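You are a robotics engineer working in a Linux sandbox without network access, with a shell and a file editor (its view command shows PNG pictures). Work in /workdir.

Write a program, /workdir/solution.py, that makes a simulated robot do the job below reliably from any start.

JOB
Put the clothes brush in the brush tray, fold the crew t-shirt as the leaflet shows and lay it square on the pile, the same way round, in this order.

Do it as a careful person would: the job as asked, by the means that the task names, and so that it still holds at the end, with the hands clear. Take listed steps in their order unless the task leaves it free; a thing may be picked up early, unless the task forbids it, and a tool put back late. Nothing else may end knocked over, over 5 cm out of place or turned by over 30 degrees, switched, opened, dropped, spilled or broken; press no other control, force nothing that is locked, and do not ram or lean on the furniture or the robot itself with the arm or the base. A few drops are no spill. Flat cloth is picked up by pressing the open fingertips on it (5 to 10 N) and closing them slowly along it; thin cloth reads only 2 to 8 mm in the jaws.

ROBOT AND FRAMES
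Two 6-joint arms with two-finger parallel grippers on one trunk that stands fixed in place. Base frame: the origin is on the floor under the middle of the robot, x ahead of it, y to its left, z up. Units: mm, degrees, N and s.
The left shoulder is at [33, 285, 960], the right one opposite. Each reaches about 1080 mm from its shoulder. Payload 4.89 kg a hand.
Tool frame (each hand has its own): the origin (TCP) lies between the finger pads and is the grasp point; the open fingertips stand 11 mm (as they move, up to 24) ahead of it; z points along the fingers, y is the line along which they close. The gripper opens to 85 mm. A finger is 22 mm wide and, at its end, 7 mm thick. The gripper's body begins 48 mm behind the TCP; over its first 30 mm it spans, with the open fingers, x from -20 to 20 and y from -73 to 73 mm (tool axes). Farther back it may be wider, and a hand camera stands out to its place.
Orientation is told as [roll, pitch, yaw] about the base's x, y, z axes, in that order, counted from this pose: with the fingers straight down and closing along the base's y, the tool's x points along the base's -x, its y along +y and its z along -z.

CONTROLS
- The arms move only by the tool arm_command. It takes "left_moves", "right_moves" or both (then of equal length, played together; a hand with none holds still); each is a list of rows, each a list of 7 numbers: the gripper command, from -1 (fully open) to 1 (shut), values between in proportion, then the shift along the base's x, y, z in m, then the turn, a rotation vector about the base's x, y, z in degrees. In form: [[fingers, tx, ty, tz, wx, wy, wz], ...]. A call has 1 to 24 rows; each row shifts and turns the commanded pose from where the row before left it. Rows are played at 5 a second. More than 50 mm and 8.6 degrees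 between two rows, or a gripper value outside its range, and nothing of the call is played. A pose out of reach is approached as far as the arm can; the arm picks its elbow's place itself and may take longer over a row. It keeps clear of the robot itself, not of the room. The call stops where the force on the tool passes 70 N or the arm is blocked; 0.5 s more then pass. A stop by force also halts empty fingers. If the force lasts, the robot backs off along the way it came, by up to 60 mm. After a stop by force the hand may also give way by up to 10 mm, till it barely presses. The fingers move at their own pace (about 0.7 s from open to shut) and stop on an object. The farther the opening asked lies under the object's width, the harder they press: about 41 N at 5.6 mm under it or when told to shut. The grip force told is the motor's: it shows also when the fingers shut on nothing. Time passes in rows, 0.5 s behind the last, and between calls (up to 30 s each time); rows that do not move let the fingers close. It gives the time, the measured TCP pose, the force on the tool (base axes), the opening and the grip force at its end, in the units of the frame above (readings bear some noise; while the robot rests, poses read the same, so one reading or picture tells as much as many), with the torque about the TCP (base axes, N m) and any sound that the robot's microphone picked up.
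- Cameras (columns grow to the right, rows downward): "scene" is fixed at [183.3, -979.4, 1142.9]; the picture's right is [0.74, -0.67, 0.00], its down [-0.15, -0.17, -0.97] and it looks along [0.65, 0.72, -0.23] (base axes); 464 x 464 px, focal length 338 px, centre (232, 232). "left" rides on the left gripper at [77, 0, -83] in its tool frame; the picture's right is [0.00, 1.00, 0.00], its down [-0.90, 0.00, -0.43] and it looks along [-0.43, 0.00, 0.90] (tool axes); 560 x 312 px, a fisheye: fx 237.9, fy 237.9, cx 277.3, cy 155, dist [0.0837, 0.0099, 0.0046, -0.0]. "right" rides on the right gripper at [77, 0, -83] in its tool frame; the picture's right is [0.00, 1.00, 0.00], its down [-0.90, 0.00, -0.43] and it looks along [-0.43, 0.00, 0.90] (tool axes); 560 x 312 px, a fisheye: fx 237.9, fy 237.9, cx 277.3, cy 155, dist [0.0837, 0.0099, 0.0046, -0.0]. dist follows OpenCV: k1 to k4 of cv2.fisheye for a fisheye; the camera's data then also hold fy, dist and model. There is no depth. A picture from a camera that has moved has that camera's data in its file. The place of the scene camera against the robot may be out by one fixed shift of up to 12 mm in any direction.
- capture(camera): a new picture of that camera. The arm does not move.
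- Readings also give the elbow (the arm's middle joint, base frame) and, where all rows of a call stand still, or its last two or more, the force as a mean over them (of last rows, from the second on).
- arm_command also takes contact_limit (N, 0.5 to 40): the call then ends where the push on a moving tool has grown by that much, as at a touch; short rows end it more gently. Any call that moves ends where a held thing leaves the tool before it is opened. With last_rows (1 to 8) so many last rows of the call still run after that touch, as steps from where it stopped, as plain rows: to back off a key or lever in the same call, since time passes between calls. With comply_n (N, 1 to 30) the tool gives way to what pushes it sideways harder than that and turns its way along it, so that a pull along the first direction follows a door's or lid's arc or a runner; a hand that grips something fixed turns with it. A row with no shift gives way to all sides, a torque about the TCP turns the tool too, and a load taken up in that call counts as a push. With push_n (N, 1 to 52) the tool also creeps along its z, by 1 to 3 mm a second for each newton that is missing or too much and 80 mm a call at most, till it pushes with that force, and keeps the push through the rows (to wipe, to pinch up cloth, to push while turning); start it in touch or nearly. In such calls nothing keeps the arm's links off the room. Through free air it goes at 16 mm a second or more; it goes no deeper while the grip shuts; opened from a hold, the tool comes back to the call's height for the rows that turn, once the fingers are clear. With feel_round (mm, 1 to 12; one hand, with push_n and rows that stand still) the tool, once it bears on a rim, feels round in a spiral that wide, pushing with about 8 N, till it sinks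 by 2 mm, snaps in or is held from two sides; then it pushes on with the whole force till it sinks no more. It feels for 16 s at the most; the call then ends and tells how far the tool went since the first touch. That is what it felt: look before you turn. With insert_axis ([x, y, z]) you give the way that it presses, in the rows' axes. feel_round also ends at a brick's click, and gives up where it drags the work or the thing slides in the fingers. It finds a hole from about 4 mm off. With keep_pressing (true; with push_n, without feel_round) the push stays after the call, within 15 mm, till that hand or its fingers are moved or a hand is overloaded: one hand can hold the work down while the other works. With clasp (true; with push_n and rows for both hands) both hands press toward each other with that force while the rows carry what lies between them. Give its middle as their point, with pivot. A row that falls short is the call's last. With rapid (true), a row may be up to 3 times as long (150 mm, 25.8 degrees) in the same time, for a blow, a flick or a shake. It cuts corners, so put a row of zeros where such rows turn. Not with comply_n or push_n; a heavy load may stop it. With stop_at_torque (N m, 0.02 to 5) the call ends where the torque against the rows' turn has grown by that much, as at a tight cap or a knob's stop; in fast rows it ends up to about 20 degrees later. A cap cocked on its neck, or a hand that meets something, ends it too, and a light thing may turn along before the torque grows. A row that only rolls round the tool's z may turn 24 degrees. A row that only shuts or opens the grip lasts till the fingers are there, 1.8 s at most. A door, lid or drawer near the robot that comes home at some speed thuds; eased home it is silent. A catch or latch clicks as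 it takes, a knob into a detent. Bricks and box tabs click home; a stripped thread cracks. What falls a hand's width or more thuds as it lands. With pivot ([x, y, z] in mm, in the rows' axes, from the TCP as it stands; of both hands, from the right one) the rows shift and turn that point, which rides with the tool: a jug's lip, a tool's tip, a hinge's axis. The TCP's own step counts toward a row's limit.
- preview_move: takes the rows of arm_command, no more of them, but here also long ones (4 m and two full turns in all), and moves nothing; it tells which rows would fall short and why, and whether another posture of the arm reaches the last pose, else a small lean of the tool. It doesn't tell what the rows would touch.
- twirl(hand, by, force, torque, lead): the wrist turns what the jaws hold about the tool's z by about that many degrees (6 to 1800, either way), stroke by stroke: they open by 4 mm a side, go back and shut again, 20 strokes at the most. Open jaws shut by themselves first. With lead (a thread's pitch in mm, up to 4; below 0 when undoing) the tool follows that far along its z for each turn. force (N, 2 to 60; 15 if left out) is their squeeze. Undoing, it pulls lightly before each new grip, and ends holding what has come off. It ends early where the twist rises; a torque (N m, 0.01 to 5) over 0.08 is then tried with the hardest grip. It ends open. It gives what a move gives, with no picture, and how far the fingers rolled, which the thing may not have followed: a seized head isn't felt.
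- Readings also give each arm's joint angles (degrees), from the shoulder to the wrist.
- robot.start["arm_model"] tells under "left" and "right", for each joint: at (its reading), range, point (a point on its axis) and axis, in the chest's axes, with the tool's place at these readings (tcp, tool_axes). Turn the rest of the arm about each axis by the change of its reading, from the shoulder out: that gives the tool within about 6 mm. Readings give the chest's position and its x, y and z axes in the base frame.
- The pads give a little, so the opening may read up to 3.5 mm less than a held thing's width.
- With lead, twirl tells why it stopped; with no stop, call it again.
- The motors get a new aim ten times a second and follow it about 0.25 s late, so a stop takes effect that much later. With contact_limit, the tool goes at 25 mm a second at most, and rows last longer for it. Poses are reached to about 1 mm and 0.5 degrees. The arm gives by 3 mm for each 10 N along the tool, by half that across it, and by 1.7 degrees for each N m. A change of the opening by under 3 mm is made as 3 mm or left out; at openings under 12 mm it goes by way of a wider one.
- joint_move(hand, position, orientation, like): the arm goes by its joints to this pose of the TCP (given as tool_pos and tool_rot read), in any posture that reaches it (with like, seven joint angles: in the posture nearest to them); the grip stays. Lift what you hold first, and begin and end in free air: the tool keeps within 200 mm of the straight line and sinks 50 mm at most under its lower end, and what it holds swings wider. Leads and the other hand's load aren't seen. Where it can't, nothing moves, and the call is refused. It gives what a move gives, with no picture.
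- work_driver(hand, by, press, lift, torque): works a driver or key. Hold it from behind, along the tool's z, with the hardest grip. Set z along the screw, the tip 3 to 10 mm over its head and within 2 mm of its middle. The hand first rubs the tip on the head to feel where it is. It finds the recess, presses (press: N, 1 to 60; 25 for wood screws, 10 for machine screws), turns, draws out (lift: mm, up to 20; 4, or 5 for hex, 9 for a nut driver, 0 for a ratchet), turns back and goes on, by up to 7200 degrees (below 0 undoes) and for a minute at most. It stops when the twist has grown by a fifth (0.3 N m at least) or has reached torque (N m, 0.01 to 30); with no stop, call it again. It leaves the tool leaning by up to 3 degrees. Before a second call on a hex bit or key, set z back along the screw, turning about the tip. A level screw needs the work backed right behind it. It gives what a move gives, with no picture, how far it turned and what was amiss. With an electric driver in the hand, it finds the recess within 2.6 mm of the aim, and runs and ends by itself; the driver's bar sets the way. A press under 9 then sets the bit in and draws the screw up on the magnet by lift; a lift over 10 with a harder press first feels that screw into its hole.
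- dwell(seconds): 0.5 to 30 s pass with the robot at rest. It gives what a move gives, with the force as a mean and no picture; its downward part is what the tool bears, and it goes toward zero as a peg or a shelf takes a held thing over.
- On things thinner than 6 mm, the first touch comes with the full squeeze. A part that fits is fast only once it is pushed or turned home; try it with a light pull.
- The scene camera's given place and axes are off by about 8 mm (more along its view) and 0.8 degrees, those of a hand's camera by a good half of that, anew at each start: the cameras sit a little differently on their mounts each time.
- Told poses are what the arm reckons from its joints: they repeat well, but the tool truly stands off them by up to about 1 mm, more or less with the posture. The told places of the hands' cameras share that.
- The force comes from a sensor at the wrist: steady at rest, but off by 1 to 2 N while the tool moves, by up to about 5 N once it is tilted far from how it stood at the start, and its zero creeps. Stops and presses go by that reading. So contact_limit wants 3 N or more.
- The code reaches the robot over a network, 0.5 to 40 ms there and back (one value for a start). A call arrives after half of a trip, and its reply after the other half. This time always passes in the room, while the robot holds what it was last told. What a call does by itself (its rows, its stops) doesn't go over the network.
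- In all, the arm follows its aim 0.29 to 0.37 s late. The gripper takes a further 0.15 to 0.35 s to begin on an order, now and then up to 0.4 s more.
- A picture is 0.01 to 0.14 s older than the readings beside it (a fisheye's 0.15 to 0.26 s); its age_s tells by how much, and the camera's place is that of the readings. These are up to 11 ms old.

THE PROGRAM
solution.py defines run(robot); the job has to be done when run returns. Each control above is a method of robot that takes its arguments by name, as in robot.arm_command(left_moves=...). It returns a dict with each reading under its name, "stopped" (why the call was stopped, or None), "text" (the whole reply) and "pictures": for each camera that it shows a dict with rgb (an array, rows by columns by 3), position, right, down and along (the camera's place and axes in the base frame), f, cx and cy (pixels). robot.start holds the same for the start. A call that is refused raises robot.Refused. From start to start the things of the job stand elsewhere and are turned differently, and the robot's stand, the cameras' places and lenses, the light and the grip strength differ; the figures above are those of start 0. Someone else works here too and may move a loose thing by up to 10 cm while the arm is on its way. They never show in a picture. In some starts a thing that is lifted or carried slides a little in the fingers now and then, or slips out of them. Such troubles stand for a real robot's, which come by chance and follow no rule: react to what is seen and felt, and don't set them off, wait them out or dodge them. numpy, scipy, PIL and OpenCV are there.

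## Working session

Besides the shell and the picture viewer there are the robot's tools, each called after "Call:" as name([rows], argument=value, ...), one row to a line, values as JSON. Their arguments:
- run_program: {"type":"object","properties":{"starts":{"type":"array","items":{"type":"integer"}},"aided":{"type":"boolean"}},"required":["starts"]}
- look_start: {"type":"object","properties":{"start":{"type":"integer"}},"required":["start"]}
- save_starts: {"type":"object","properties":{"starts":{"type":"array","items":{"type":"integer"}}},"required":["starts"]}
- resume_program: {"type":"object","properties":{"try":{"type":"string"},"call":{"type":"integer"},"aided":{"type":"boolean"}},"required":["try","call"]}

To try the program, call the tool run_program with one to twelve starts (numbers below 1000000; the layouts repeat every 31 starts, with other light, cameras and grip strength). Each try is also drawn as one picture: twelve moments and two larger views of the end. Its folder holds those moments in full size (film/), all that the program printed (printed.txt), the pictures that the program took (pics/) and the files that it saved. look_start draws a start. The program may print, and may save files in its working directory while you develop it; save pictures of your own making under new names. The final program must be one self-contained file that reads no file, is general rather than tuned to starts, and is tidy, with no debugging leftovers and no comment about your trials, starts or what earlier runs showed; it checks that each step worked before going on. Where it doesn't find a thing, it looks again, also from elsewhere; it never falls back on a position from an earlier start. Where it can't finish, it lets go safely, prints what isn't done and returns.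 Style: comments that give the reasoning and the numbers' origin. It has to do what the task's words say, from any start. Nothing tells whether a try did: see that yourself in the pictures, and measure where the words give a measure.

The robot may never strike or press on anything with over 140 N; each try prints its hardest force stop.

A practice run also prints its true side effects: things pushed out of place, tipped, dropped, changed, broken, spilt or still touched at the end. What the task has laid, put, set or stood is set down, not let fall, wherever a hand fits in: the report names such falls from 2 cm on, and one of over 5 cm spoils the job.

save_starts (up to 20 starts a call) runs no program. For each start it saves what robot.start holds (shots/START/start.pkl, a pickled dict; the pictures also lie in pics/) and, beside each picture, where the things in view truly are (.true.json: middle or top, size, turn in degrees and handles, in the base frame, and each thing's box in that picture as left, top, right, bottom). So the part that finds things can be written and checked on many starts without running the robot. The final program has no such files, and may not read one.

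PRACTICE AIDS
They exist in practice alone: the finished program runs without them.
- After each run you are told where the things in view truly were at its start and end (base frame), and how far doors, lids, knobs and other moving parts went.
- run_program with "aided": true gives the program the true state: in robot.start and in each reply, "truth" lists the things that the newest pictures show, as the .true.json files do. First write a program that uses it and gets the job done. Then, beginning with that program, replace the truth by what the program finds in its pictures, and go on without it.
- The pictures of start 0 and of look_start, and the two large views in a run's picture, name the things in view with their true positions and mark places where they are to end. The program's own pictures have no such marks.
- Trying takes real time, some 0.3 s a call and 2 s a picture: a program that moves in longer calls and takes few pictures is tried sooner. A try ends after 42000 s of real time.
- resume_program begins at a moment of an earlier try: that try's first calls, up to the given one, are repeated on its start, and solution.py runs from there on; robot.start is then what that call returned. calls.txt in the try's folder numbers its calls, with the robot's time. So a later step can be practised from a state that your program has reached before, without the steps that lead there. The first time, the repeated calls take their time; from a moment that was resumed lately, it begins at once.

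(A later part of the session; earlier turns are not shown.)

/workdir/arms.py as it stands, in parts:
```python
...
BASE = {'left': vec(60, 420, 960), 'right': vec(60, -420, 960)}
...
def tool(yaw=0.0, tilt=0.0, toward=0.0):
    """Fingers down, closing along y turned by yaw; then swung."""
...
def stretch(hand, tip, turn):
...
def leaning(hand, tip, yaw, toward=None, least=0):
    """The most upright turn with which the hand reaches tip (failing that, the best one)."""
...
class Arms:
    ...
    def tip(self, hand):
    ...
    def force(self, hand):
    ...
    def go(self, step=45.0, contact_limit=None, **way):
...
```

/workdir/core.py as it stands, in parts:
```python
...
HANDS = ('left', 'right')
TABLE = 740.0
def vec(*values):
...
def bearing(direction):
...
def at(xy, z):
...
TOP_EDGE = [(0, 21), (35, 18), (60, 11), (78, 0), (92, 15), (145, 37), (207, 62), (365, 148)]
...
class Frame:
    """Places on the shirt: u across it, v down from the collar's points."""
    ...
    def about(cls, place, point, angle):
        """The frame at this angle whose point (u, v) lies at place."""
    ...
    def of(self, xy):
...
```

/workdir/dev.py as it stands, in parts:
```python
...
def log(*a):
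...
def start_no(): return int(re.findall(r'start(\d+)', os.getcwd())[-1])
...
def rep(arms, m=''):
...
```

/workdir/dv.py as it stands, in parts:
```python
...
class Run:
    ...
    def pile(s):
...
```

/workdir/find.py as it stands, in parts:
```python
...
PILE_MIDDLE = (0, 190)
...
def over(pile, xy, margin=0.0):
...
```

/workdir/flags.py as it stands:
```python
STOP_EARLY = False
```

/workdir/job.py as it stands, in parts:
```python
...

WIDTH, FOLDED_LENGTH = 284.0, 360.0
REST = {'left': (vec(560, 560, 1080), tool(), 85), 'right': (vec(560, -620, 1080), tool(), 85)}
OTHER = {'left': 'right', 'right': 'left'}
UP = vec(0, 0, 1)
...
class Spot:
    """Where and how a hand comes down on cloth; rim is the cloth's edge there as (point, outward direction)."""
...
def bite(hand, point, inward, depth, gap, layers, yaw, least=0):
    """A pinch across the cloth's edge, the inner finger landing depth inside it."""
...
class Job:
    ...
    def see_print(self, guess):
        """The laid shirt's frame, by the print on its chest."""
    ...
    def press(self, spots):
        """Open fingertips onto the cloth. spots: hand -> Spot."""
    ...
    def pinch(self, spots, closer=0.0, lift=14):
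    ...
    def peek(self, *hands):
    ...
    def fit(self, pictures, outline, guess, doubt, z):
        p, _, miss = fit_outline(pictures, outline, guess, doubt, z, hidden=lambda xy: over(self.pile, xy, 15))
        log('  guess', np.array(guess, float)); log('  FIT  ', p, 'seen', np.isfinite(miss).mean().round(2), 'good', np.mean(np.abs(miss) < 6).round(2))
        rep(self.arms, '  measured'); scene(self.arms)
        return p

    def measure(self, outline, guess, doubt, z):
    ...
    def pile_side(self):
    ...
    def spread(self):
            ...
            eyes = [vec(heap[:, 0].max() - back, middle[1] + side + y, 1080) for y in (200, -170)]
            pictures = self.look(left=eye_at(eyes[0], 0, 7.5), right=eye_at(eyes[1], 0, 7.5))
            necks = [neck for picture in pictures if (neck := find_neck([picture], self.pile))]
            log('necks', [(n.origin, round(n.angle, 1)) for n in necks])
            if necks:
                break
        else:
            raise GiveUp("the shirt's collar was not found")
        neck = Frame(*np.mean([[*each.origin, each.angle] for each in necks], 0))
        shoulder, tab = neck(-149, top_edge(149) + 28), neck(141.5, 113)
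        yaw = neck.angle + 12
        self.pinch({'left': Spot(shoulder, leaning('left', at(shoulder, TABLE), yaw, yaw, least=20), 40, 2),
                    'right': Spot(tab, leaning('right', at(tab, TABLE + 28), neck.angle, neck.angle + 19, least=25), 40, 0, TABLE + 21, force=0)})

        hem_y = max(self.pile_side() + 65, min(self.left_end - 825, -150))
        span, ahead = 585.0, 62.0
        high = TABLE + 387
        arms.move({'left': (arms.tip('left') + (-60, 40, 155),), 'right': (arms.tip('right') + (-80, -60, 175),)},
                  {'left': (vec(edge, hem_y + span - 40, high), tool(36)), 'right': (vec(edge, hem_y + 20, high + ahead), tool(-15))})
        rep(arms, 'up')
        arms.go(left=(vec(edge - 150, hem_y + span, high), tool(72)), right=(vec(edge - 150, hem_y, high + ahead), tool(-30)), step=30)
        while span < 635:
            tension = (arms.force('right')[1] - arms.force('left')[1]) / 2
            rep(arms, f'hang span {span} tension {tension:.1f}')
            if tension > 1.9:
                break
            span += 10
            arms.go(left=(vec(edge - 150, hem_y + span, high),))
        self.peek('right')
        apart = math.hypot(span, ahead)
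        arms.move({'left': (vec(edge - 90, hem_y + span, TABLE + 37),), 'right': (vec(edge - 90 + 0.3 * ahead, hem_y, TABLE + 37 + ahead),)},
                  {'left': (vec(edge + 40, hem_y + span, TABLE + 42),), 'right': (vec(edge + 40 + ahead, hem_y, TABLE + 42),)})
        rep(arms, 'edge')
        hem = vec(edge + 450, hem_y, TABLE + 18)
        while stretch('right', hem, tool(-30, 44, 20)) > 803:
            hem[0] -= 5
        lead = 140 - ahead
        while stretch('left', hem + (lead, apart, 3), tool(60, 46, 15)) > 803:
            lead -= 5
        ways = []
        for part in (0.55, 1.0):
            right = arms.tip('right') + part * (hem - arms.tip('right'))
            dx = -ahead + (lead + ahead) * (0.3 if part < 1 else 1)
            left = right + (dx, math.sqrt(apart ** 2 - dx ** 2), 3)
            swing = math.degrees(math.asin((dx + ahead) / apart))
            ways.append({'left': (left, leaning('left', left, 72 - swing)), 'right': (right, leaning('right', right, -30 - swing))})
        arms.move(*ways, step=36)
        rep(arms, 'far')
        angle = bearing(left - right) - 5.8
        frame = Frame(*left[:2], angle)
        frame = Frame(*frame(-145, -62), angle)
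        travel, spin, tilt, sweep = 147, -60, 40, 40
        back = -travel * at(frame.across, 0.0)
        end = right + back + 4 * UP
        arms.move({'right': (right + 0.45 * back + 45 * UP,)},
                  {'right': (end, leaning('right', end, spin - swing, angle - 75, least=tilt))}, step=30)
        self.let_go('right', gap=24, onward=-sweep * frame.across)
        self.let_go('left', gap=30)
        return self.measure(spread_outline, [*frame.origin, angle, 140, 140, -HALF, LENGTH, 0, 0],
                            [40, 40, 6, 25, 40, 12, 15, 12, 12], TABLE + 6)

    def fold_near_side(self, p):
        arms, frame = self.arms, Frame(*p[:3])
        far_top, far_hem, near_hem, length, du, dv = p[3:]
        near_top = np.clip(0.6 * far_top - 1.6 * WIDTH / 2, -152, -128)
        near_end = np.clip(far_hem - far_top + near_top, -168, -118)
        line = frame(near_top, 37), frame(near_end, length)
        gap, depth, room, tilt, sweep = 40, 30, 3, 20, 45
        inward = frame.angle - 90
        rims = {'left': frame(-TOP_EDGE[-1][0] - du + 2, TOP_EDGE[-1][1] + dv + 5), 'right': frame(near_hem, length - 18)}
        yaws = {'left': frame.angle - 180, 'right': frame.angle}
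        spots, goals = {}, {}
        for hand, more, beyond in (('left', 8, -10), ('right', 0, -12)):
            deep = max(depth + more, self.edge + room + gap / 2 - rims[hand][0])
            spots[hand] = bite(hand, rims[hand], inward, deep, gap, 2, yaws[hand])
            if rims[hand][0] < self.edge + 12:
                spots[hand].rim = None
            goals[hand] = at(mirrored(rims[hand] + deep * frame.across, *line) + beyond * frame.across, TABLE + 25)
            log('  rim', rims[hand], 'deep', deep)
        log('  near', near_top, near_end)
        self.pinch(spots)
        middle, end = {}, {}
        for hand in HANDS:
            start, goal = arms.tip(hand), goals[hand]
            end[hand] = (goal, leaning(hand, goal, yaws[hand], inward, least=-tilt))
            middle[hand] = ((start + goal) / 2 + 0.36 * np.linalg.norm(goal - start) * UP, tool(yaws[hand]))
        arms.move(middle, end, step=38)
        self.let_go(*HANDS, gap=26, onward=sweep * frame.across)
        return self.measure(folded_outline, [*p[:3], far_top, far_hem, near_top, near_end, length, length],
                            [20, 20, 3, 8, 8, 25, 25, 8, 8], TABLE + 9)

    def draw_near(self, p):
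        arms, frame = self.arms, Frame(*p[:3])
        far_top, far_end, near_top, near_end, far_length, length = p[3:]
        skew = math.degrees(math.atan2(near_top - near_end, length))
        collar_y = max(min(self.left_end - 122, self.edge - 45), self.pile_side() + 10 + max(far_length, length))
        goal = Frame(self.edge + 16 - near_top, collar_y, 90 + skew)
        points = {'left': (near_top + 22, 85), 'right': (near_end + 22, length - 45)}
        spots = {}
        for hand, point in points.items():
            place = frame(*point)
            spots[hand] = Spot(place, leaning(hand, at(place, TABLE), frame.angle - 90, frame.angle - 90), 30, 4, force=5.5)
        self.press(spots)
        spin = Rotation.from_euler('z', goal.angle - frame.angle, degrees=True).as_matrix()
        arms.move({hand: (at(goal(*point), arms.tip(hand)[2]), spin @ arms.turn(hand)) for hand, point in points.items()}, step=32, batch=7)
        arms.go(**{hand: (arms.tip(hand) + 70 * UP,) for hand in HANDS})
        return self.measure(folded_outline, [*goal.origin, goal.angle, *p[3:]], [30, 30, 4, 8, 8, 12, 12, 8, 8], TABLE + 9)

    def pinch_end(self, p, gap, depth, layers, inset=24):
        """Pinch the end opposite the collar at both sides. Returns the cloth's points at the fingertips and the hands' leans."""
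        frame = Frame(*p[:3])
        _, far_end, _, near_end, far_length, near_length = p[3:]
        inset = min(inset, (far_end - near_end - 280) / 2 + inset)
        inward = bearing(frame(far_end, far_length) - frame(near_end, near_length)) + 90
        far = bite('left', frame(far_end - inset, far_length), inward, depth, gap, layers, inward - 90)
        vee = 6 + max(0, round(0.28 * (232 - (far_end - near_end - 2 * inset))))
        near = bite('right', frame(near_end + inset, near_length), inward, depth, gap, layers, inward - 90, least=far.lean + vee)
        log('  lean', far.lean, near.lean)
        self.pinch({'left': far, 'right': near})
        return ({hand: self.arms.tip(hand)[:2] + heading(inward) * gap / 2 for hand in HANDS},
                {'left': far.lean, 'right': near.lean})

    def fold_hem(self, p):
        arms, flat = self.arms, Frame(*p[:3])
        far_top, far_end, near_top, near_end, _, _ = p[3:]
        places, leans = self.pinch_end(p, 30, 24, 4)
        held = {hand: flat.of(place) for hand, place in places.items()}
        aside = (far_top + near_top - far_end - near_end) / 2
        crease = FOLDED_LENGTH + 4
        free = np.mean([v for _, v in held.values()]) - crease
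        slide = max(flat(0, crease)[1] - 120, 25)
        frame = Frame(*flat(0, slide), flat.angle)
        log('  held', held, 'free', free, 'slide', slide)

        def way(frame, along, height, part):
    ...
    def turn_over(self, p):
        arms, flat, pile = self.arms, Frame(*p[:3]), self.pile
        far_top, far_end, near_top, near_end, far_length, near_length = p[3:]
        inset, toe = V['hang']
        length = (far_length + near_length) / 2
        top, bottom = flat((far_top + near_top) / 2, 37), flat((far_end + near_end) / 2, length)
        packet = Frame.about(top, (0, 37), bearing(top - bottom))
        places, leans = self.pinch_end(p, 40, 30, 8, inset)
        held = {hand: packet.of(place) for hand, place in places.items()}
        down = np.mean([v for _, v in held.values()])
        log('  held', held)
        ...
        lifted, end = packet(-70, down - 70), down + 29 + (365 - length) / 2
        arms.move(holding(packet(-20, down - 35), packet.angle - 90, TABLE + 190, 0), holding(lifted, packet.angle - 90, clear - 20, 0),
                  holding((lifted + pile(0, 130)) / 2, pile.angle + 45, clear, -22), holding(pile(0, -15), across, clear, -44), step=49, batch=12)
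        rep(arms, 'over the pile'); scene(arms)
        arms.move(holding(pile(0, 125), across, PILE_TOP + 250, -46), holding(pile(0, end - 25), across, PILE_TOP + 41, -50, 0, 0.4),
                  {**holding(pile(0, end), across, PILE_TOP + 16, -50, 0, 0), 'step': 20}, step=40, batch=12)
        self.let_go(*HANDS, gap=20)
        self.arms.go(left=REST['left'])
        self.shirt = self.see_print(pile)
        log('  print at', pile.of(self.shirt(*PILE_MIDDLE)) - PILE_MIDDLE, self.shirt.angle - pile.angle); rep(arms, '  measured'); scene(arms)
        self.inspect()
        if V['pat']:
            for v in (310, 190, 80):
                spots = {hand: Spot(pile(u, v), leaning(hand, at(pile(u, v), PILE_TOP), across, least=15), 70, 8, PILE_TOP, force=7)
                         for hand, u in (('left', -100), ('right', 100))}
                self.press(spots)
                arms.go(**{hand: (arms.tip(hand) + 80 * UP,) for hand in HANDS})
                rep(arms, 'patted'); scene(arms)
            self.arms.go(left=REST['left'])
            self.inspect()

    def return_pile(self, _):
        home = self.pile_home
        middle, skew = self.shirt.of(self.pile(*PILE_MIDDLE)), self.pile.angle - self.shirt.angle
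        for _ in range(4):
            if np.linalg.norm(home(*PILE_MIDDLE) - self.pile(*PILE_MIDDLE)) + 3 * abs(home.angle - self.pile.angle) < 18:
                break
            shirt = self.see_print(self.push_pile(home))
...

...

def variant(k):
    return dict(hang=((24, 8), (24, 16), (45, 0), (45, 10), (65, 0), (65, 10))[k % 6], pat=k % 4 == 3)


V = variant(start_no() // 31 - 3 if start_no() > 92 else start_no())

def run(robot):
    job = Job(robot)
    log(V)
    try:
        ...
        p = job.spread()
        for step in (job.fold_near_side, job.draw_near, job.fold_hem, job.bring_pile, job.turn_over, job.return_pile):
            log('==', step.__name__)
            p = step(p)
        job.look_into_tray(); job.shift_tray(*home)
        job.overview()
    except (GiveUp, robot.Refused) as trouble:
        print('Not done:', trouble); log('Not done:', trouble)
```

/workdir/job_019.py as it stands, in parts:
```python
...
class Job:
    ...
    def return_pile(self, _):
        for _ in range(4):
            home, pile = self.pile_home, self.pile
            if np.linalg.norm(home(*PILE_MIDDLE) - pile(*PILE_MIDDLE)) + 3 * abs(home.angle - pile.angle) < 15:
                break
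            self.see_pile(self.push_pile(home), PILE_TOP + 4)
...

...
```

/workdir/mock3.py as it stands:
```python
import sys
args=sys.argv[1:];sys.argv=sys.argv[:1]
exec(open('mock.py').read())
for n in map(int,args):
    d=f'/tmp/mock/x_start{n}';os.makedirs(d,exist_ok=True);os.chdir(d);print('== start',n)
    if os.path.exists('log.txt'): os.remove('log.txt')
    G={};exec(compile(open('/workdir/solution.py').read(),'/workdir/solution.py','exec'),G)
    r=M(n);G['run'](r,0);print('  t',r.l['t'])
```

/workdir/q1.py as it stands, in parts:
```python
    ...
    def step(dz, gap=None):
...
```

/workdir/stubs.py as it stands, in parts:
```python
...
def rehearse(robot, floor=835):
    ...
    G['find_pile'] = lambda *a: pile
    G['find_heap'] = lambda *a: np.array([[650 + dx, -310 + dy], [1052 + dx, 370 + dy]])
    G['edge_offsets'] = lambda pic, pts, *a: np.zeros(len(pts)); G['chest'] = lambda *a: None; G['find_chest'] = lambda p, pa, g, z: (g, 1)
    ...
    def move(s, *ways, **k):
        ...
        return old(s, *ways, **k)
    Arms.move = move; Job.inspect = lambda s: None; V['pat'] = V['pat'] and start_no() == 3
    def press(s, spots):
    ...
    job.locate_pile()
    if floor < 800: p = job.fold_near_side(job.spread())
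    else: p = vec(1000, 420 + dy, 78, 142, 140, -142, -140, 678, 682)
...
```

View /workdir/v/a.png

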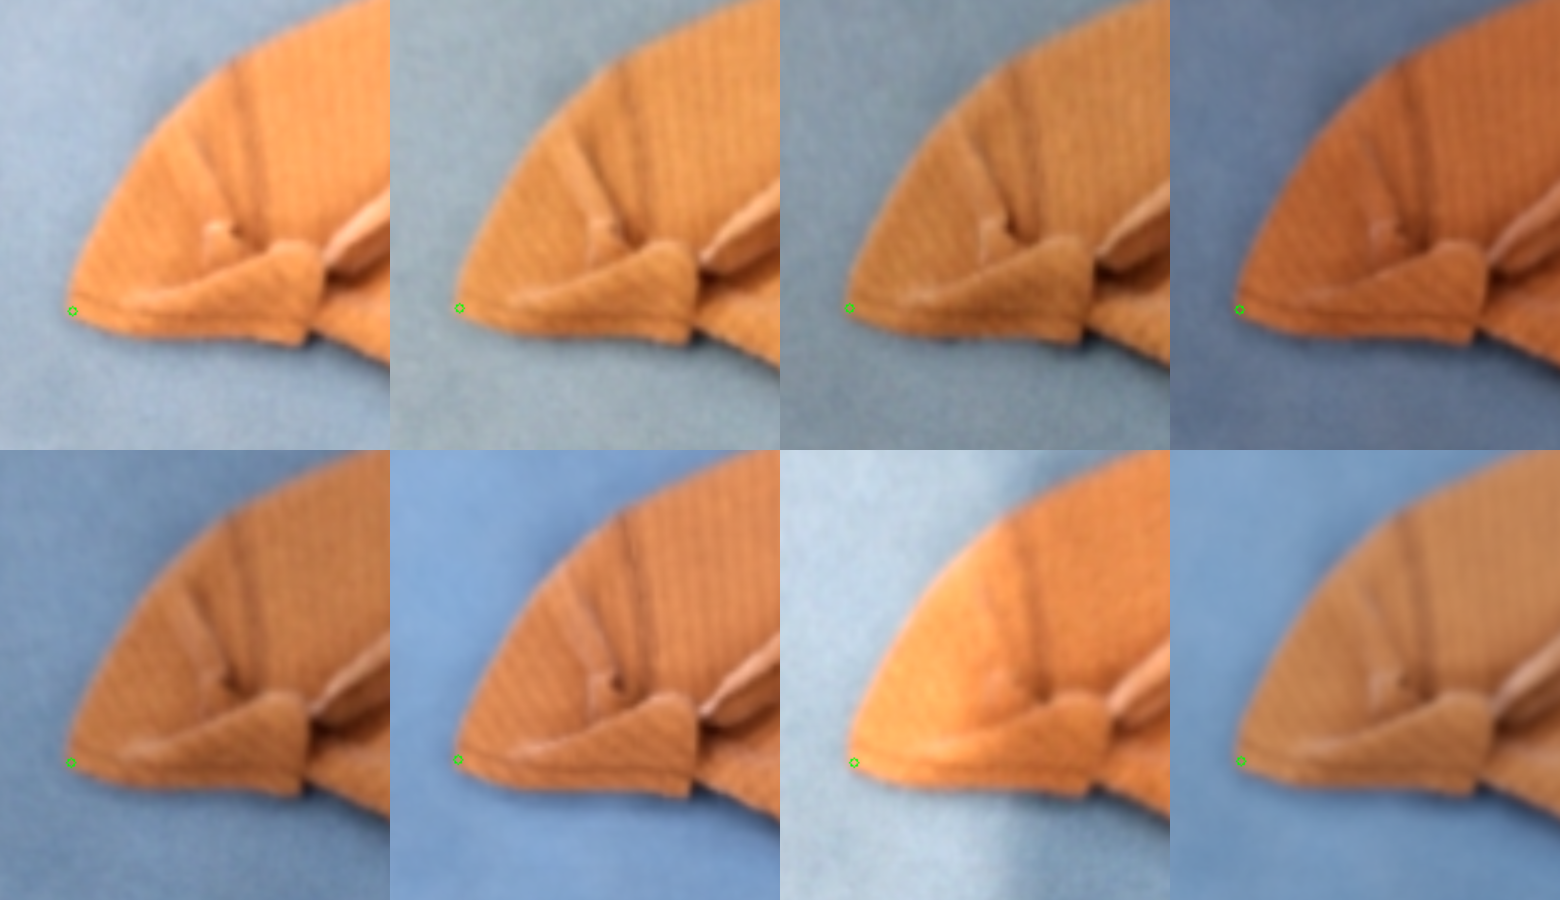

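```bash
cd /workdir; cat > ed.py <<'E'
s=open('job.py').read()
a=s.index("        neck = Frame(*np.mean([[*each.origin");b=s.index("    def fold_near_side")
s=s[:a]+'''        neck = Frame(*np.mean([[*each.origin, each.angle] for each in necks], 0))
        cuff, tab = heap[(vec(1, -0.45) @ neck.of(heap)).argmin()], neck(141.5, 113)
        log('cuff', neck.of(cuff))
        self.pinch({'left': bite('left', cuff + 2 * neck.up, neck.angle - 58, 38, 40, 2, neck.angle + 32),
                    'right': Spot(tab, leaning('right', at(tab, TABLE + 28), neck.angle, neck.angle + 19, least=25), 40, 0, TABLE + 21, force=0)})

        hem_y = max(self.pile_side() + 65, min(self.left_end - 825, -150))
        span, ahead, high = 505.0, CUFF[0] - HEM[0], TABLE + 440
        arms.move({'left': (arms.tip('left') + (-60, 40, 155),), 'right': (arms.tip('right') + (-80, -60, 175),)},
                  {'left': (vec(edge, hem_y + span - 40, high + ahead), tool(60)), 'right': (vec(edge, hem_y + 20, high), tool(-15))})
        rep(arms, 'up')
        arms.go(left=(vec(edge - 150, hem_y + span, high + ahead), tool(90)), right=(vec(edge - 150, hem_y, high), tool(-30)), step=30)
        while span < 545:
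            tension = (arms.force('right')[1] - arms.force('left')[1]) / 2
            rep(arms, f'hang span {span} tension {tension:.1f}')
            if tension > 1.7:
                break
            span += 10
            arms.go(left=(vec(edge - 150, hem_y + span, high + ahead),))
        self.peek('right')
        arms.move({'left': (vec(edge - 90 + 0.3 * ahead, hem_y + span, TABLE + 37 + ahead),), 'right': (vec(edge - 90, hem_y, TABLE + 37),)},
                  {'left': (vec(edge + 40 + ahead, hem_y + span, TABLE + 42),), 'right': (vec(edge + 40, hem_y, TABLE + 42),)})
        rep(arms, 'edge')
        far = vec(edge + 520, hem_y + span, TABLE + 20)
        while stretch('left', far, tool(90, 34, 6)) > 800:
            far[0] -= 5
        tips, yaws = {'left': far, 'right': far - (ahead, span, 0)}, {'left': 90, 'right': -30}
        halfway = {hand: (arms.tip(hand) + tips[hand]) / 2 for hand in HANDS}
        arms.move(*[{hand: (way[hand], leaning(hand, way[hand], yaws[hand])) for hand in HANDS} for way in (halfway, tips)], step=36)
        rep(arms, 'far'); self.peek('left')
        frame = Frame.about(far, CUFF, 90)
        gap, sweep, tilt = V['release']
        middle, end = {}, {}
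        for hand, travel, yaw, toward, least in (('left', 368, 90, 0, tilt), ('right', 130, -60, 15, 40)):
            goal = tips[hand] + (-travel, 0, 5 if hand == 'left' else 2)
            middle[hand] = ((tips[hand] + goal) / 2 + 0.36 * travel * UP, tool(yaw, least, toward) if hand == 'left' else None)
            end[hand] = (goal, leaning(hand, goal, yaw, toward, least))
        arms.move(middle, end, step=38)
        rep(arms, '  before letting go'); self.peek(*HANDS)
        onward = {'left': vec(-sweep, 0), 'right': vec(-40, 0)}
        arms.move({'left': (None, None, gap), 'right': (None, None, 24)},
                  {**{hand: (arms.tip(hand) + at(onward[hand], -5.0),) for hand in HANDS}, 'step': 20},
                  {hand: (arms.tip(hand) + at(onward[hand], 35.0) - 45 * arms.turn(hand)[:, 2],) for hand in HANDS})
        return self.measure(spread_outline, [*frame.origin, 90, 140, 140, -239, 686, 8, 0], [30, 30, 5, 25, 25, 3, 8, 3, 3], TABLE + 6)

    def slide(self, frame, goal, points):
        """Press on the cloth at two of its points and slide it from one frame to the other."""
        arms, spots, ends = self.arms, {}, {}
        spin = Rotation.from_euler('z', goal.angle - frame.angle, degrees=True).as_matrix()
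        for hand, point in points.items():
            places = frame(*point), goal(*point)
            farther = int(np.argmax([np.linalg.norm(place - BASE[hand][:2]) for place in places]))
            yaw = bearing(places[farther] - BASE[hand][:2]) + (8 if hand == 'left' else -8)
            turn = leaning(hand, at(places[farther], TABLE + 5), yaw, yaw)
            spots[hand] = Spot(places[0], spin.T @ turn if farther else turn, 30, 4, force=5.5)
        self.press(spots)
        arms.move({hand: (at(goal(*point), arms.tip(hand)[2]), spin @ arms.turn(hand)) for hand, point in points.items()}, step=32, batch=7)
        rep(arms, '  slid')
        arms.go(**{hand: (arms.tip(hand) + (-25, 0, 70),) for hand in HANDS})

    def push_far(self, p):
        """Slide the shirt away until its near sleeve and hem corner lie on the table."""
        frame = Frame(*p[:3])
        far_top, far_hem, near_hem, length, du, dv = p[3:]
        points = {'left': (far_top - V['inside'], 95), 'right': (far_hem - 30, length - 50)}
        corner = vec(self.edge + 30, 0)
        for angle in np.arange(86, 70, -0.25):
            goal = Frame.about(corner, (near_hem, length), angle)
            goal.origin[1] += frame(far_hem, length)[1] - goal(far_hem, length)[1] + 10
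            if (goal(-TOP_EDGE[-1][0] - du, TOP_EDGE[-1][1])[0] > self.edge + 24
                    or stretch('left', at(goal(*points['left']), TABLE + 10), tool(6, 36, 6)) > 798):
                break
        log('  goal', goal.origin, goal.angle)
        self.slide(frame, goal, points)
        return self.measure(spread_outline, [*goal.origin, goal.angle, *p[3:]], [30, 30, 4, 8, 8, 12, 10, 12, 12], TABLE + 6)

'''+s[b:]
s=s.replace("WIDTH, FOLDED_LENGTH = 284.0, 360.0\n","WIDTH, FOLDED_LENGTH = 284.0, 360.0\nCUFF, HEM = (322, 153), (188, 680)\n")
s=s.replace("hidden=lambda xy: over(self.pile, xy, 15))","hidden=lambda xy: over(self.pile, xy, 15) | (xy[:, 0] < self.edge + 8))")
s=s.replace("gap, depth, room, tilt, sweep = 40, 30, 3, 20, 45","gap, depth, room, tilt, sweep = 40, 30, 8, 20, 45")
s=s.replace("deep = max(depth + more, self.edge + room + gap / 2 - rims[hand][0])","deep = max(depth + more, self.edge + room + gap - rims[hand][0])")
a=s.index("        points = {'left': (near_top + 22, 85)");b=s.index("        return self.measure(folded_outline, [*goal.origin")
s=s[:a]+"        self.slide(frame, goal, {'left': (near_top + 22, 85), 'right': (near_end + 22, length - 45)})\n"+s[b:]
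s=s.replace("        arms, frame = self.arms, Frame(*p[:3])\n        far_top, far_end, near_top, near_end, far_length, length = p[3:]","        frame = Frame(*p[:3])\n        far_top, far_end, near_top, near_end, far_length, length = p[3:]")
a=s.index("        if V['pat']:");b=s.index("    def return_pile")
s=s[:a]+"\n"+s[b:]
s=s.replace("arms, flat, pile = self.arms, Frame(*p[:3]), self.pile\n","arms, flat = self.arms, Frame(*p[:3])\n        pile = Frame.about(self.pile(-7, PILE_MIDDLE[1] + 4), PILE_MIDDLE, self.pile.angle + 1)\n")
s=s.replace("        self.shirt = self.see_print(pile)\n","        pile = self.pile\n        self.shirt = self.see_print(pile)\n")
a=s.index("def variant(k)");b=s.index("V = variant(")
s=s[:a]+'''def variant(k):
    return dict(hang=((65, 8), (65, 4), (75, 8), (55, 8))[k % 4], release=((26, 45, 20), (45, 0, 20), (45, 35, 35))[k % 3], inside=(32, 32, 70)[k // 4 % 3])


'''+s[b:]
s=s.replace("for step in (job.fold_near_side,","for step in (job.push_far, job.fold_near_side,")
s=s.replace("            p = step(p)\n","            p = step(p)\n            if step == job.draw_near and max(abs(p[3] - 140), abs(p[4] - 140), abs(p[3] - p[5] - 284), abs(p[4] - p[6] - 284)) > 24:\n                return log('stopped early')\n")
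open('job.py','w').write(s)
t=open('stubs.py').read()
t=t.replace("p = job.fold_near_side(job.spread())","p = job.fold_near_side(job.push_far(job.spread()))").replace("; V['pat'] = V['pat'] and start_no() == 3","")
t=t.replace("np.array([[650 + dx, -310 + dy], [1052 + dx, 370 + dy]])","np.array([[650 + dx, -310 + dy], [1052 + dx, 100 + dy], [815 + dx, 370 + dy]])")
open('stubs.py','w').write(t)
E
python ed.py; sh mk.sh find.py dev.py flags.py job.py stubs.py; python mock3.py 0 9 23 10 2; for n in 0 23 2; do cut -c1-220 /tmp/mock/x_start$n/log.txt | head -40; done
```

```text
== start 0
  draw_near
  fold_hem
  bring_pile
  turn_over
  return_pile
  t 138.7
== start 9
  draw_near
  fold_hem
  bring_pile
  turn_over
  return_pile
  t 137.4
== start 23
!!REACH right [ 956.   56. 1005.] 817
  draw_near
  fold_hem
  bring_pile
  turn_over
  return_pile
  t 136.9
== start 10
  draw_near
  fold_hem
  bring_pile
  turn_over
  return_pile
  t 137.4
== start 2
  draw_near
  fold_hem
  bring_pile
  turn_over
  return_pile
  t 136.8
pile [ 835. -496.] -10
necks [(array([1051.,   59.]), 1.3), (array([1051.,   59.]), 1.3)]
cuff [-316.3  228.9]
press t=9.9 real=0 l:[826.9 355.  741. ] F[0.0, 0.0, 0.0] gap 40.0/0.1 r:[941.2 -85.  767.9] F[0.0, 0.0, 0.0] gap 40.0/0.0 
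  shut t=10.6 real=0 l:[826.9 355.  742.6] F[0.0, 0.0, 0.0] gap 2.3/0.1 r:[941.2 -85.  769.5] F[0.0, 0.0, 0.0] gap 2.3/0.0 
  pinched t=11.5 real=0 l:[826.9 355.  756.6] F[0.0, 0.0, 0.0] gap 2.3/0.1 r:[941.2 -85.  783.5] F[0.0, 0.0, 0.0] gap 2.3/0.0 
up t=15.5 real=0 l:[ 600.   290.1 1314. ] F[0.0, 0.0, 0.0] gap 2.3/0.1 r:[ 600. -155. 1180.] F[0.0, 0.0, 0.0] gap 2.3/0.0 
hang span 505.0 tension 0.0 t=17.2 real=0 l:[ 450.   330.1 1314. ] F[0.0, 0.0, 0.0] gap 2.3/0.1 r:[ 450. -175. 1180.] F[0.0, 0.0, 0.0] gap 2.3/0.0 
hang span 515.0 tension 0.0 t=17.9 real=0 l:[ 450.   340.1 1314. ] F[0.0, 0.0, 0.0] gap 2.3/0.1 r:[ 450. -175. 1180.] F[0.0, 0.0, 0.0] gap 2.3/0.0 
hang span 525.0 tension 0.0 t=18.6 real=0 l:[ 450.   350.1 1314. ] F[0.0, 0.0, 0.0] gap 2.3/0.1 r:[ 450. -175. 1180.] F[0.0, 0.0, 0.0] gap 2.3/0.0 
hang span 535.0 tension 0.0 t=19.3 real=0 l:[ 450.   360.1 1314. ] F[0.0, 0.0, 0.0] gap 2.3/0.1 r:[ 450. -175. 1180.] F[0.0, 0.0, 0.0] gap 2.3/0.0 
edge t=24.2 real=0 l:[774.  370.1 782. ] F[0.0, 0.0, 0.0] gap 2.3/0.1 r:[ 640. -175.  782.] F[0.0, 0.0, 0.0] gap 2.3/0.0 
far t=26.7 real=0 l:[1095.   370.1  760. ] F[0.0, 0.0, 0.0] gap 2.3/0.1 r:[ 961. -175.  760.] F[0.0, 0.0, 0.0] gap 2.3/0.0 
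  before letting go t=29.6 real=0 l:[727.  370.1 765. ] F[0.0, 0.0, 0.0] gap 2.3/0.1 r:[ 831. -175.  762.] F[0.0, 0.0, 0.0] gap 2.3/0.0 
  guess [ 773.  523.   90.  140.  140. -239.  686.    8.    0.]
  FIT   [ 773.  523.   90.  140.  140. -239.  686.    8.    0.] seen 1.0 good 1.0
  measured t=34.2 real=0 l:[ 690.1  463.1 1195. ] F[0.0, 0.0, 0.0] gap 85.0/0.1 r:[ 690.2  -77.  1195. ] F[0.0, 0.0, 0.0] gap 85.0/0.0 
  goal [1019.9  546.8] 76.75
press t=37.1 real=0 l:[880.9 428.1 750.3] F[0.0, 0.0, 0.0] gap 30.0/0.1 r:[ 883.1 -112.9  746.7] F[0.0, 0.0, 0.0] gap 30.0/0.0 
  slid t=39.0 real=0 l:[1103.2  429.7  750.3] F[0.0, 0.0, 0.0] gap 30.0/0.1 r:[981.2 -97.4 746.7] F[0.0, 0.0, 0.0] gap 30.0/0.0 
  guess [1019.9  546.8   76.8  140.   140.  -239.   686.     8.     0. ]
  FIT   [1019.9  546.8   76.8  140.   140.  -239.   686.     8.     0. ] seen 1.0 good 1.0
  measured t=43.0 real=0 l:[ 690.2  488.5 1195. ] F[0.0, 0.0, 0.0] gap 85.0/0.1 r:[ 690.2  -37.2 1195. ] F[0.0, 0.0, 0.0] gap 85.0/0.0 
  rim [623.7 482.9] deep 38
  rim [634.1 -48.6] deep 30
  near -143.20000000000002 -143.20000000000002
press t=47.0 real=0 l:[641.3 478.9 741. ] F[0.0, 0.0, 0.0] gap 40.0/0.1 r:[643.9 -50.9 741. ] F[0.0, 0.0, 0.0] gap 40.0/0.0 
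  shut t=47.7 real=0 l:[641.3 478.9 742.6] F[0.0, 0.0, 0.0] gap 2.3/0.1 r:[643.9 -50.9 742.6] F[0.0, 0.0, 0.0] gap 2.3/0.0 
  pinched t=48.6 real=0 l:[641.3 478.9 756.6] F[0.0, 0.0, 0.0] gap 2.3/0.1 r:[643.9 -50.9 756.6] F[0.0, 0.0, 0.0] gap 2.3/0.0 
  before letting go t=51.9 real=0 l:[1020.5  389.6  765. ] F[0.0, 0.0, 0.0] gap 2.3/0.1 r:[779.7 -82.9 765. ] F[0.0, 0.0, 0.0] gap 2.3/0.0 
  guess [1019.9  546.8   76.8  140.   140.  -143.2 -143.2  686.   686. ]
  FIT   [1019.9  546.8   76.8  140.   140.  -143.2 -143.2  686.   686. ] seen 1.0 good 1.0
  measured t=56.9 real=0 l:[ 690.2  488.5 1194.9] F[0.0, 0.0, 0.0] gap 85.0/0.1 r:[ 690.2  -37.2 1195. ] F[0.0, 0.0, 0.0] gap 85.0/0.0 
== draw_near
press t=59.8 real=0 l:[882.4 491.9 743.6] F[0.0, 0.0, 0.0] gap 30.0/0.1 r:[754.9 -49.3 743.7] F[0.0, 0.0, 0.0] gap 30.0/0.0 
  slid t=62.4 real=0 l:[638.  443.1 743.6] F[0.0, 0.0, 0.0] gap 30.0/0.1 r:[ 637.9 -112.9  743.7] F[0.0, 0.0, 0.0] gap 30.0/0.0 
  guess [ 759.2  528.    90.   140.   140.  -143.2 -143.2  686.   686. ]
  FIT   [ 759.2  528.    90.   140.   140.  -143.2 -143.2  686.   686. ] seen 1.0 good 1.0
  measured t=65.8 real=0 l:[ 690.2  468.1 1194.9] F[0.0, 0.0, 0.0] gap 85.0/0.1 r:[ 690.2  -71.9 1195. ] F[0.0, 0.0, 0.0] gap 85.0/0.0 
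== fold_hem
pile [ 890. -327.] 13
necks [(array([1101.,  259.]), 1.3), (array([1101.,  259.]), 1.3)]
cuff [-316.3  228.9]
press t=10.3 real=0 l:[876.9 555.  741. ] F[0.0, 0.0, 0.0] gap 40.0/0.0 r:[991.3 114.9 776. ] F[0.0, 0.0, 0.0] gap 40.0/0.1 
  shut t=11.0 real=0 l:[876.9 555.  742.6] F[0.0, 0.0, 0.0] gap 2.3/0.0 r:[991.3 114.9 777.6] F[0.0, 0.0, 0.0] gap 2.3/0.1 
  pinched t=11.9 real=0 l:[876.9 555.  756.6] F[0.0, 0.0, 0.0] gap 2.3/0.0 r:[991.3 114.9 791.6] F[0.0, 0.0, 0.0] gap 2.3/0.1 
up t=16.1 real=0 l:[ 650.   383.1 1313.9] F[0.0, 0.0, 0.0] gap 2.3/0.0 r:[ 650.1  -62.  1180.1] F[0.0, 0.0, 0.0] gap 2.3/0.1 
hang span 505.0 tension 0.0 t=17.8 real=0 l:[ 500.   423.1 1313.9] F[0.0, 0.0, 0.0] gap 2.3/0.0 r:[ 500.1  -82.  1180.1] F[0.0, 0.0, 0.0] gap 2.3/0.1 
hang span 515.0 tension 0.0 t=18.5 real=0 l:[ 500.   433.1 1313.9] F[0.0, 0.0, 0.0] gap 2.3/0.0 r:[ 500.1  -82.  1180.1] F[0.0, 0.0, 0.0] gap 2.3/0.1 
hang span 525.0 tension 0.0 t=19.2 real=0 l:[ 500.   443.1 1313.9] F[0.0, 0.0, 0.0] gap 2.3/0.0 r:[ 500.1  -82.  1180.1] F[0.0, 0.0, 0.0] gap 2.3/0.1 
hang span 535.0 tension 0.0 t=19.9 real=0 l:[ 500.   453.1 1313.9] F[0.0, 0.0, 0.0] gap 2.3/0.0 r:[ 500.1  -82.  1180.1] F[0.0, 0.0, 0.0] gap 2.3/0.1 
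edge t=24.8 real=0 l:[824.  463.1 781.9] F[0.0, 0.0, 0.0] gap 2.3/0.0 r:[690.1 -82.  782.1] F[0.0, 0.0, 0.0] gap 2.3/0.1 
far t=27.1 real=0 l:[1095.   463.1  759.9] F[0.0, 0.0, 0.0] gap 2.3/0.0 r:[961.1 -82.  760.1] F[0.0, 0.0, 0.0] gap 2.3/0.1 
  before letting go t=30.2 real=0 l:[727.  463.1 765. ] F[0.0, 0.0, 0.0] gap 2.3/0.0 r:[831.2 -82.  762.1] F[0.0, 0.0, 0.0] gap 2.3/0.1 
  guess [ 773.   616.1   90.   140.   140.  -239.   686.     8.     0. ]
  FIT   [ 773.   616.1   90.   140.   140.  -239.   686.     8.     0. ] seen 1.0 good 1.0
  measured t=35.0 real=0 l:[ 690.2  556.1 1195. ] F[0.0, 0.0, 0.0] gap 85.0/0.0 r:[ 690.4    0.  1195.1] F[0.0, 0.0, 0.0] gap 85.0/0.1 
  goal [1048.2  640.2] 78.75
press t=37.9 real=0 l:[843.  521.1 750.3] F[0.0, 0.0, 0.0] gap 30.0/0.0 r:[883.2 -19.9 751.5] F[0.0, 0.0, 0.0] gap 30.0/0.1 
  slid t=40.5 real=0 l:[1098.3  533.5  750.3] F[0.0, 0.0, 0.0] gap 30.0/0.0 r:[1032.2   -4.9  751.5] F[0.0, 0.0, 0.0] gap 30.0/0.1 
  guess [1048.2  640.2   78.8  140.   140.  -239.   686.     8.     0. ]
  FIT   [1048.2  640.2   78.8  140.   140.  -239.   686.     8.     0. ] seen 1.0 good 1.0
  measured t=44.5 real=0 l:[ 690.1  581.5 1195. ] F[0.0, 0.0, 0.0] gap 85.0/0.0 r:[ 690.3    0.1 1195.1] F[0.0, 0.0, 0.0] gap 85.0/0.1 
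  rim [654.5 562.5] deep 43.48051537863
  rim [683.5  31.6] deep 30
  near -143.20000000000002 -143.20000000000002
press t=48.5 real=0 l:[677.5 558.1 740.9] F[0.0, 0.0, 0.0] gap 40.0/0.0 r:[693.4  29.9 741.1] F[0.0, 0.0, 0.0] gap 40.0/0.1 
  shut t=49.2 real=0 l:[677.5 558.1 742.5] F[0.0, 0.0, 0.0] gap 2.3/0.0 r:[693.4  29.9 742.7] F[0.0, 0.0, 0.0] gap 2.3/0.1 
  pinched t=50.1 real=0 l:[677.5 558.1 756.5] F[0.0, 0.0, 0.0] gap 2.3/0.0 r:[693.4  29.9 756.7] F[0.0, 0.0, 0.0] gap 2.3/0.1 
  before letting go t=53.2 real=0 l:[1048.8  484.2  765.1] F[0.0, 0.0, 0.0] gap 2.3/0.0 r:[830.3   2.6 765.1] F[0.0, 0.0, 0.0] gap 2.3/0.1 
  guess [1048.2  640.2   78.8  140.   140.  -143.2 -143.2  686.   686. ]
  FIT   [1048.2  640.2   78.8  140.   140.  -143.2 -143.2  686.   686. ] seen 1.0 good 1.0
  measured t=58.2 real=0 l:[ 690.1  581.5 1195.1] F[0.0, 0.0, 0.0] gap 85.0/0.0 r:[ 690.3    0.2 1195.1] F[0.0, 0.0, 0.0] gap 85.0/0.1 
== draw_near
press t=61.1 real=0 l:[912.7 580.6 743.8] F[0.0, 0.0, 0.0] gap 30.0/0.0 r:[804.4  35.4 743.8] F[0.0, 0.0, 0.0] gap 30.0/0.1 
  slid t=63.7 real=0 l:[687.9 520.2 743.8] F[0.0, 0.0, 0.0] gap 30.0/0.0 r:[688.  -35.8 743.8] F[0.0, 0.0, 0.0] gap 30.0/0.1 
  guess [ 809.2  605.    90.   140.   140.  -143.2 -143.2  686.   686. ]
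  FIT   [ 809.2  605.    90.   140.   140.  -143.2 -143.2  686.   686. ] seen 1.0 good 1.0
  measured t=67.1 real=0 l:[ 690.1  545.2 1195.1] F[0.0, 0.0, 0.0] gap 85.0/0.0 r:[ 690.2    0.1 1195.1] F[0.0, 0.0, 0.0] gap 85.0/0.1 
== fold_hem
pile [ 857. -322.] 13
necks [(array([1051.,  259.]), 1.3), (array([1051.,  259.]), 1.3)]
cuff [-316.3  228.9]
press t=10.3 real=0 l:[826.9 555.  741. ] F[0.0, 0.0, 0.0] gap 40.0/0.1 r:[941.2 115.  770.1] F[0.0, 0.0, 0.0] gap 40.0/0.1 
  shut t=11.0 real=0 l:[826.9 555.  742.6] F[0.0, 0.0, 0.0] gap 2.3/0.1 r:[941.2 115.  771.7] F[0.0, 0.0, 0.0] gap 2.3/0.1 
  pinched t=11.9 real=0 l:[826.9 555.  756.6] F[0.0, 0.0, 0.0] gap 2.3/0.1 r:[941.2 115.  785.7] F[0.0, 0.0, 0.0] gap 2.3/0.1 
up t=16.1 real=0 l:[ 600.   388.  1313.9] F[0.0, 0.0, 0.0] gap 2.3/0.1 r:[ 600.1  -56.9 1180. ] F[0.0, 0.0, 0.0] gap 2.3/0.1 
hang span 505.0 tension 0.0 t=17.8 real=0 l:[ 450.   428.  1313.9] F[0.0, 0.0, 0.0] gap 2.3/0.1 r:[ 450.1  -76.9 1180. ] F[0.0, 0.0, 0.0] gap 2.3/0.1 
hang span 515.0 tension 0.0 t=18.5 real=0 l:[ 450.   438.  1313.9] F[0.0, 0.0, 0.0] gap 2.3/0.1 r:[ 450.1  -76.9 1180. ] F[0.0, 0.0, 0.0] gap 2.3/0.1 
hang span 525.0 tension 0.0 t=19.2 real=0 l:[ 450.   448.  1313.9] F[0.0, 0.0, 0.0] gap 2.3/0.1 r:[ 450.1  -76.9 1180. ] F[0.0, 0.0, 0.0] gap 2.3/0.1 
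hang span 535.0 tension 0.0 t=19.9 real=0 l:[ 450.   458.  1313.9] F[0.0, 0.0, 0.0] gap 2.3/0.1 r:[ 450.1  -76.9 1180. ] F[0.0, 0.0, 0.0] gap 2.3/0.1 
edge t=24.8 real=0 l:[774.  468.  781.9] F[0.0, 0.0, 0.0] gap 2.3/0.1 r:[640.1 -76.9 782. ] F[0.0, 0.0, 0.0] gap 2.3/0.1 
far t=27.3 real=0 l:[1095.   468.   759.9] F[0.0, 0.0, 0.0] gap 2.3/0.1 r:[961.1 -76.8 760. ] F[0.0, 0.0, 0.0] gap 2.3/0.1 
  before letting go t=30.4 real=0 l:[727. 468. 765.] F[0.0, 0.0, 0.0] gap 2.3/0.1 r:[831.1 -76.8 762. ] F[0.0, 0.0, 0.0] gap 2.3/0.1 
  guess [ 773.   621.1   90.   140.   140.  -239.   686.     8.     0. ]
  FIT   [ 773.   621.1   90.   140.   140.  -239.   686.     8.     0. ] seen 1.0 good 1.0
  measured t=35.2 real=0 l:[ 690.2  561.  1195. ] F[0.0, 0.0, 0.0] gap 85.0/0.1 r:[ 690.3    0.1 1195. ] F[0.0, 0.0, 0.0] gap 85.0/0.1 
  goal [1014.5  645. ] 77.25
press t=38.1 real=0 l:[881.1 526.  750.3] F[0.0, 0.0, 0.0] gap 30.0/0.1 r:[883.1 -14.8 748.7] F[0.0, 0.0, 0.0] gap 30.0/0.1 
  slid t=40.0 real=0 l:[1098.9  528.4  750.3] F[0.0, 0.0, 0.0] gap 30.0/0.1 r:[981.5   0.6 748.7] F[0.0, 0.0, 0.0] gap 30.0/0.1 
  guess [1014.5  645.    77.2  140.   140.  -239.   686.     8.     0. ]
  FIT   [1014.5  645.    77.2  140.   140.  -239.   686.     8.     0. ] seen 1.0 good 1.0
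  measured t=44.0 real=0 l:[ 690.2  586.4 1195. ] F[0.0, 0.0, 0.0] gap 85.0/0.1 r:[ 690.3    0.1 1195. ] F[0.0, 0.0, 0.0] gap 85.0/0.1 
  rim [618.9 577.7] deep 38
  rim [634.   46.3] deep 30
  near -143.20000000000002 -143.20000000000002
press t=48.0 real=0 l:[636.4 573.6 741. ] F[0.0, 0.0, 0.0] gap 40.0/0.1 r:[643.8  44.1 741. ] F[0.0, 0.0, 0.0] gap 40.0/0.1 
  shut t=48.7 real=0 l:[636.4 573.6 742.6] F[0.0, 0.0, 0.0] gap 2.3/0.1 r:[643.8  44.1 742.6] F[0.0, 0.0, 0.0] gap 2.3/0.1 
  pinched t=49.6 real=0 l:[636.4 573.6 756.6] F[0.0, 0.0, 0.0] gap 2.3/0.1 r:[643.8  44.1 756.6] F[0.0, 0.0, 0.0] gap 2.3/0.1 
  before letting go t=52.9 real=0 l:[1016.4  487.6  765. ] F[0.0, 0.0, 0.0] gap 2.3/0.1 r:[779.9  13.3 765. ] F[0.0, 0.0, 0.0] gap 2.3/0.1 
  guess [1014.5  645.    77.2  140.   140.  -143.2 -143.2  686.   686. ]
  FIT   [1014.5  645.    77.2  140.   140.  -143.2 -143.2  686.   686. ] seen 1.0 good 1.0
  measured t=57.9 real=0 l:[ 690.2  586.3 1194.9] F[0.0, 0.0, 0.0] gap 85.0/0.1 r:[ 690.2    0.  1194.9] F[0.0, 0.0, 0.0] gap 85.0/0.1 
== draw_near
press t=60.8 real=0 l:[877.7 588.7 743.6] F[0.0, 0.0, 0.0] gap 30.0/0.1 r:[754.8  46.6 743.6] F[0.0, 0.0, 0.0] gap 30.0/0.1 
  slid t=63.6 real=0 l:[638.1 469.9 743.6] F[0.0, 0.0, 0.0] gap 30.0/0.1 r:[638.  -86.  743.6] F[0.0, 0.0, 0.0] gap 30.0/0.1 
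  guess [ 759.2  555.    90.   140.   140.  -143.2 -143.2  686.   686. ]
  FIT   [ 759.2  555.    90.   140.   140.  -143.2 -143.2  686.   686. ] seen 1.0 good 1.0
  measured t=67.0 real=0 l:[ 690.2  494.9 1194.9] F[0.0, 0.0, 0.0] gap 85.0/0.1 r:[ 690.3  -45.  1194.9] F[0.0, 0.0, 0.0] gap 85.0/0.1 
== fold_hem
```

```bash
cd /workdir; cut -c1-330 runs/021_start633/log.txt; cat runs/021_start633/calls.txt | cut -c1-120 | tail -32; ls runs/021_start633/pics | grep png | tr '\n' ' '; grep -l "left the tool" runs/*/log.txt runs/*/printed.txt
```

```text
{'hang': (65, 10), 'pat': False}
mount [0.49, 0.3, -0.27, -4.4, 1.06, -3.13] [0.18, 0.29, -0.08, 5.38, 2.62, 1.81] table 650.0 796.0
brush [ 905.2 -348.9  812. ] 14.03624439239502
   truth {'name': 'clothes brush', 'centre': [910.0, -349.0, 796.0], 'size': [42.0, 130.0, 33.0], 'yaw': -76.0, 'tilt': 0, 'foot_top_z': [779.0, 812.0]}
brush grip t=23.1 real=78 l:[ 560.4  560.  1080.3] F[0.2, 0.2, -0.3] gap 85.3/0.1 r:[ 907.  -349.6  788. ] F[0.2, 0.5, 0.2] gap 42.1/33.0 
   !off [184. 143. 103.  62.  22.  19.  36.  64.] stopped in row 6 (right hand): the held thing left the tool; the commanded pose is now the measured one t: 26.6 left_tool_pos: [560.3, 560.0, 1103.4] left_tool_rot: [-0.2, -0.2, -0.1] left_ft_force: [0.3, 0.4, -0.4] left_moment: [-0.06, 0.05, 0.01] left_finger_gap: 85.3 left_grip
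brush down t=26.6 real=101 l:[ 560.4  559.9 1080.4] F[0.3, 0.4, -0.4] gap 85.3/0.1 r:[ 768.5 -172.7  840.6] F[0.2, 0.2, -0.4] gap 14.0/1.4 stopped in row 6 (right hand): the held thing left the tool; the commanded pose is now the measured one
Not done: brush not found
6 6.4 s capture
7 8.2 s arm_command
8 8.3 s capture
9 8.3 s capture
10 10.2 s arm_command
11 10.2 s capture
12 10.2 s capture
13 11.5 s arm_command
14 11.5 s capture
15 11.5 s capture
16 12.8 s arm_command
17 12.8 s capture
18 12.9 s capture
19 15.0 s arm_command
20 17.4 s arm_command
21 17.4 s capture
22 18.9 s arm_command
23 20.9 s arm_command
24 23.1 s arm_command
25 24.1 s arm_command
26 26.6 s arm_command
27 28.4 s arm_command
28 30.2 s arm_command
29 32.8 s arm_command
30 32.8 s capture
31 32.9 s capture
32 34.8 s arm_command
33 34.8 s capture
34 34.8 s capture
35 37.3 s arm_command
36 37.3 s capture
37 37.4 s capture
000_left.png 000_right.png 000_scene.png 002_left.png 003_right.png 006_left.png 007_right.png 009_left.png 010_right.png 012_left.png 013_right.png 016_left.png 017_right.png 019_left.png 020_right.png 024_right.png 035_left.png 036_right.png 039_left.png 040_right.png 042_left.png 043_right.png runs/012_start23/log.txt
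runs/012_start9/log.txt
runs/016_start68/log.txt
runs/016_start71/log.txt
runs/016_start76/log.txt
runs/016_start81/log.txt
runs/017_start18/log.txt
runs/017_start4/log.txt
runs/017_start64/log.txt
runs/019_start156/log.txt
runs/019_start360/log.txt
runs/019_start459/log.txt
runs/021_start532/log.txt
runs/021_start633/log.txt
runs/021_start700/log.txt
runs/021_start802/log.txt
```

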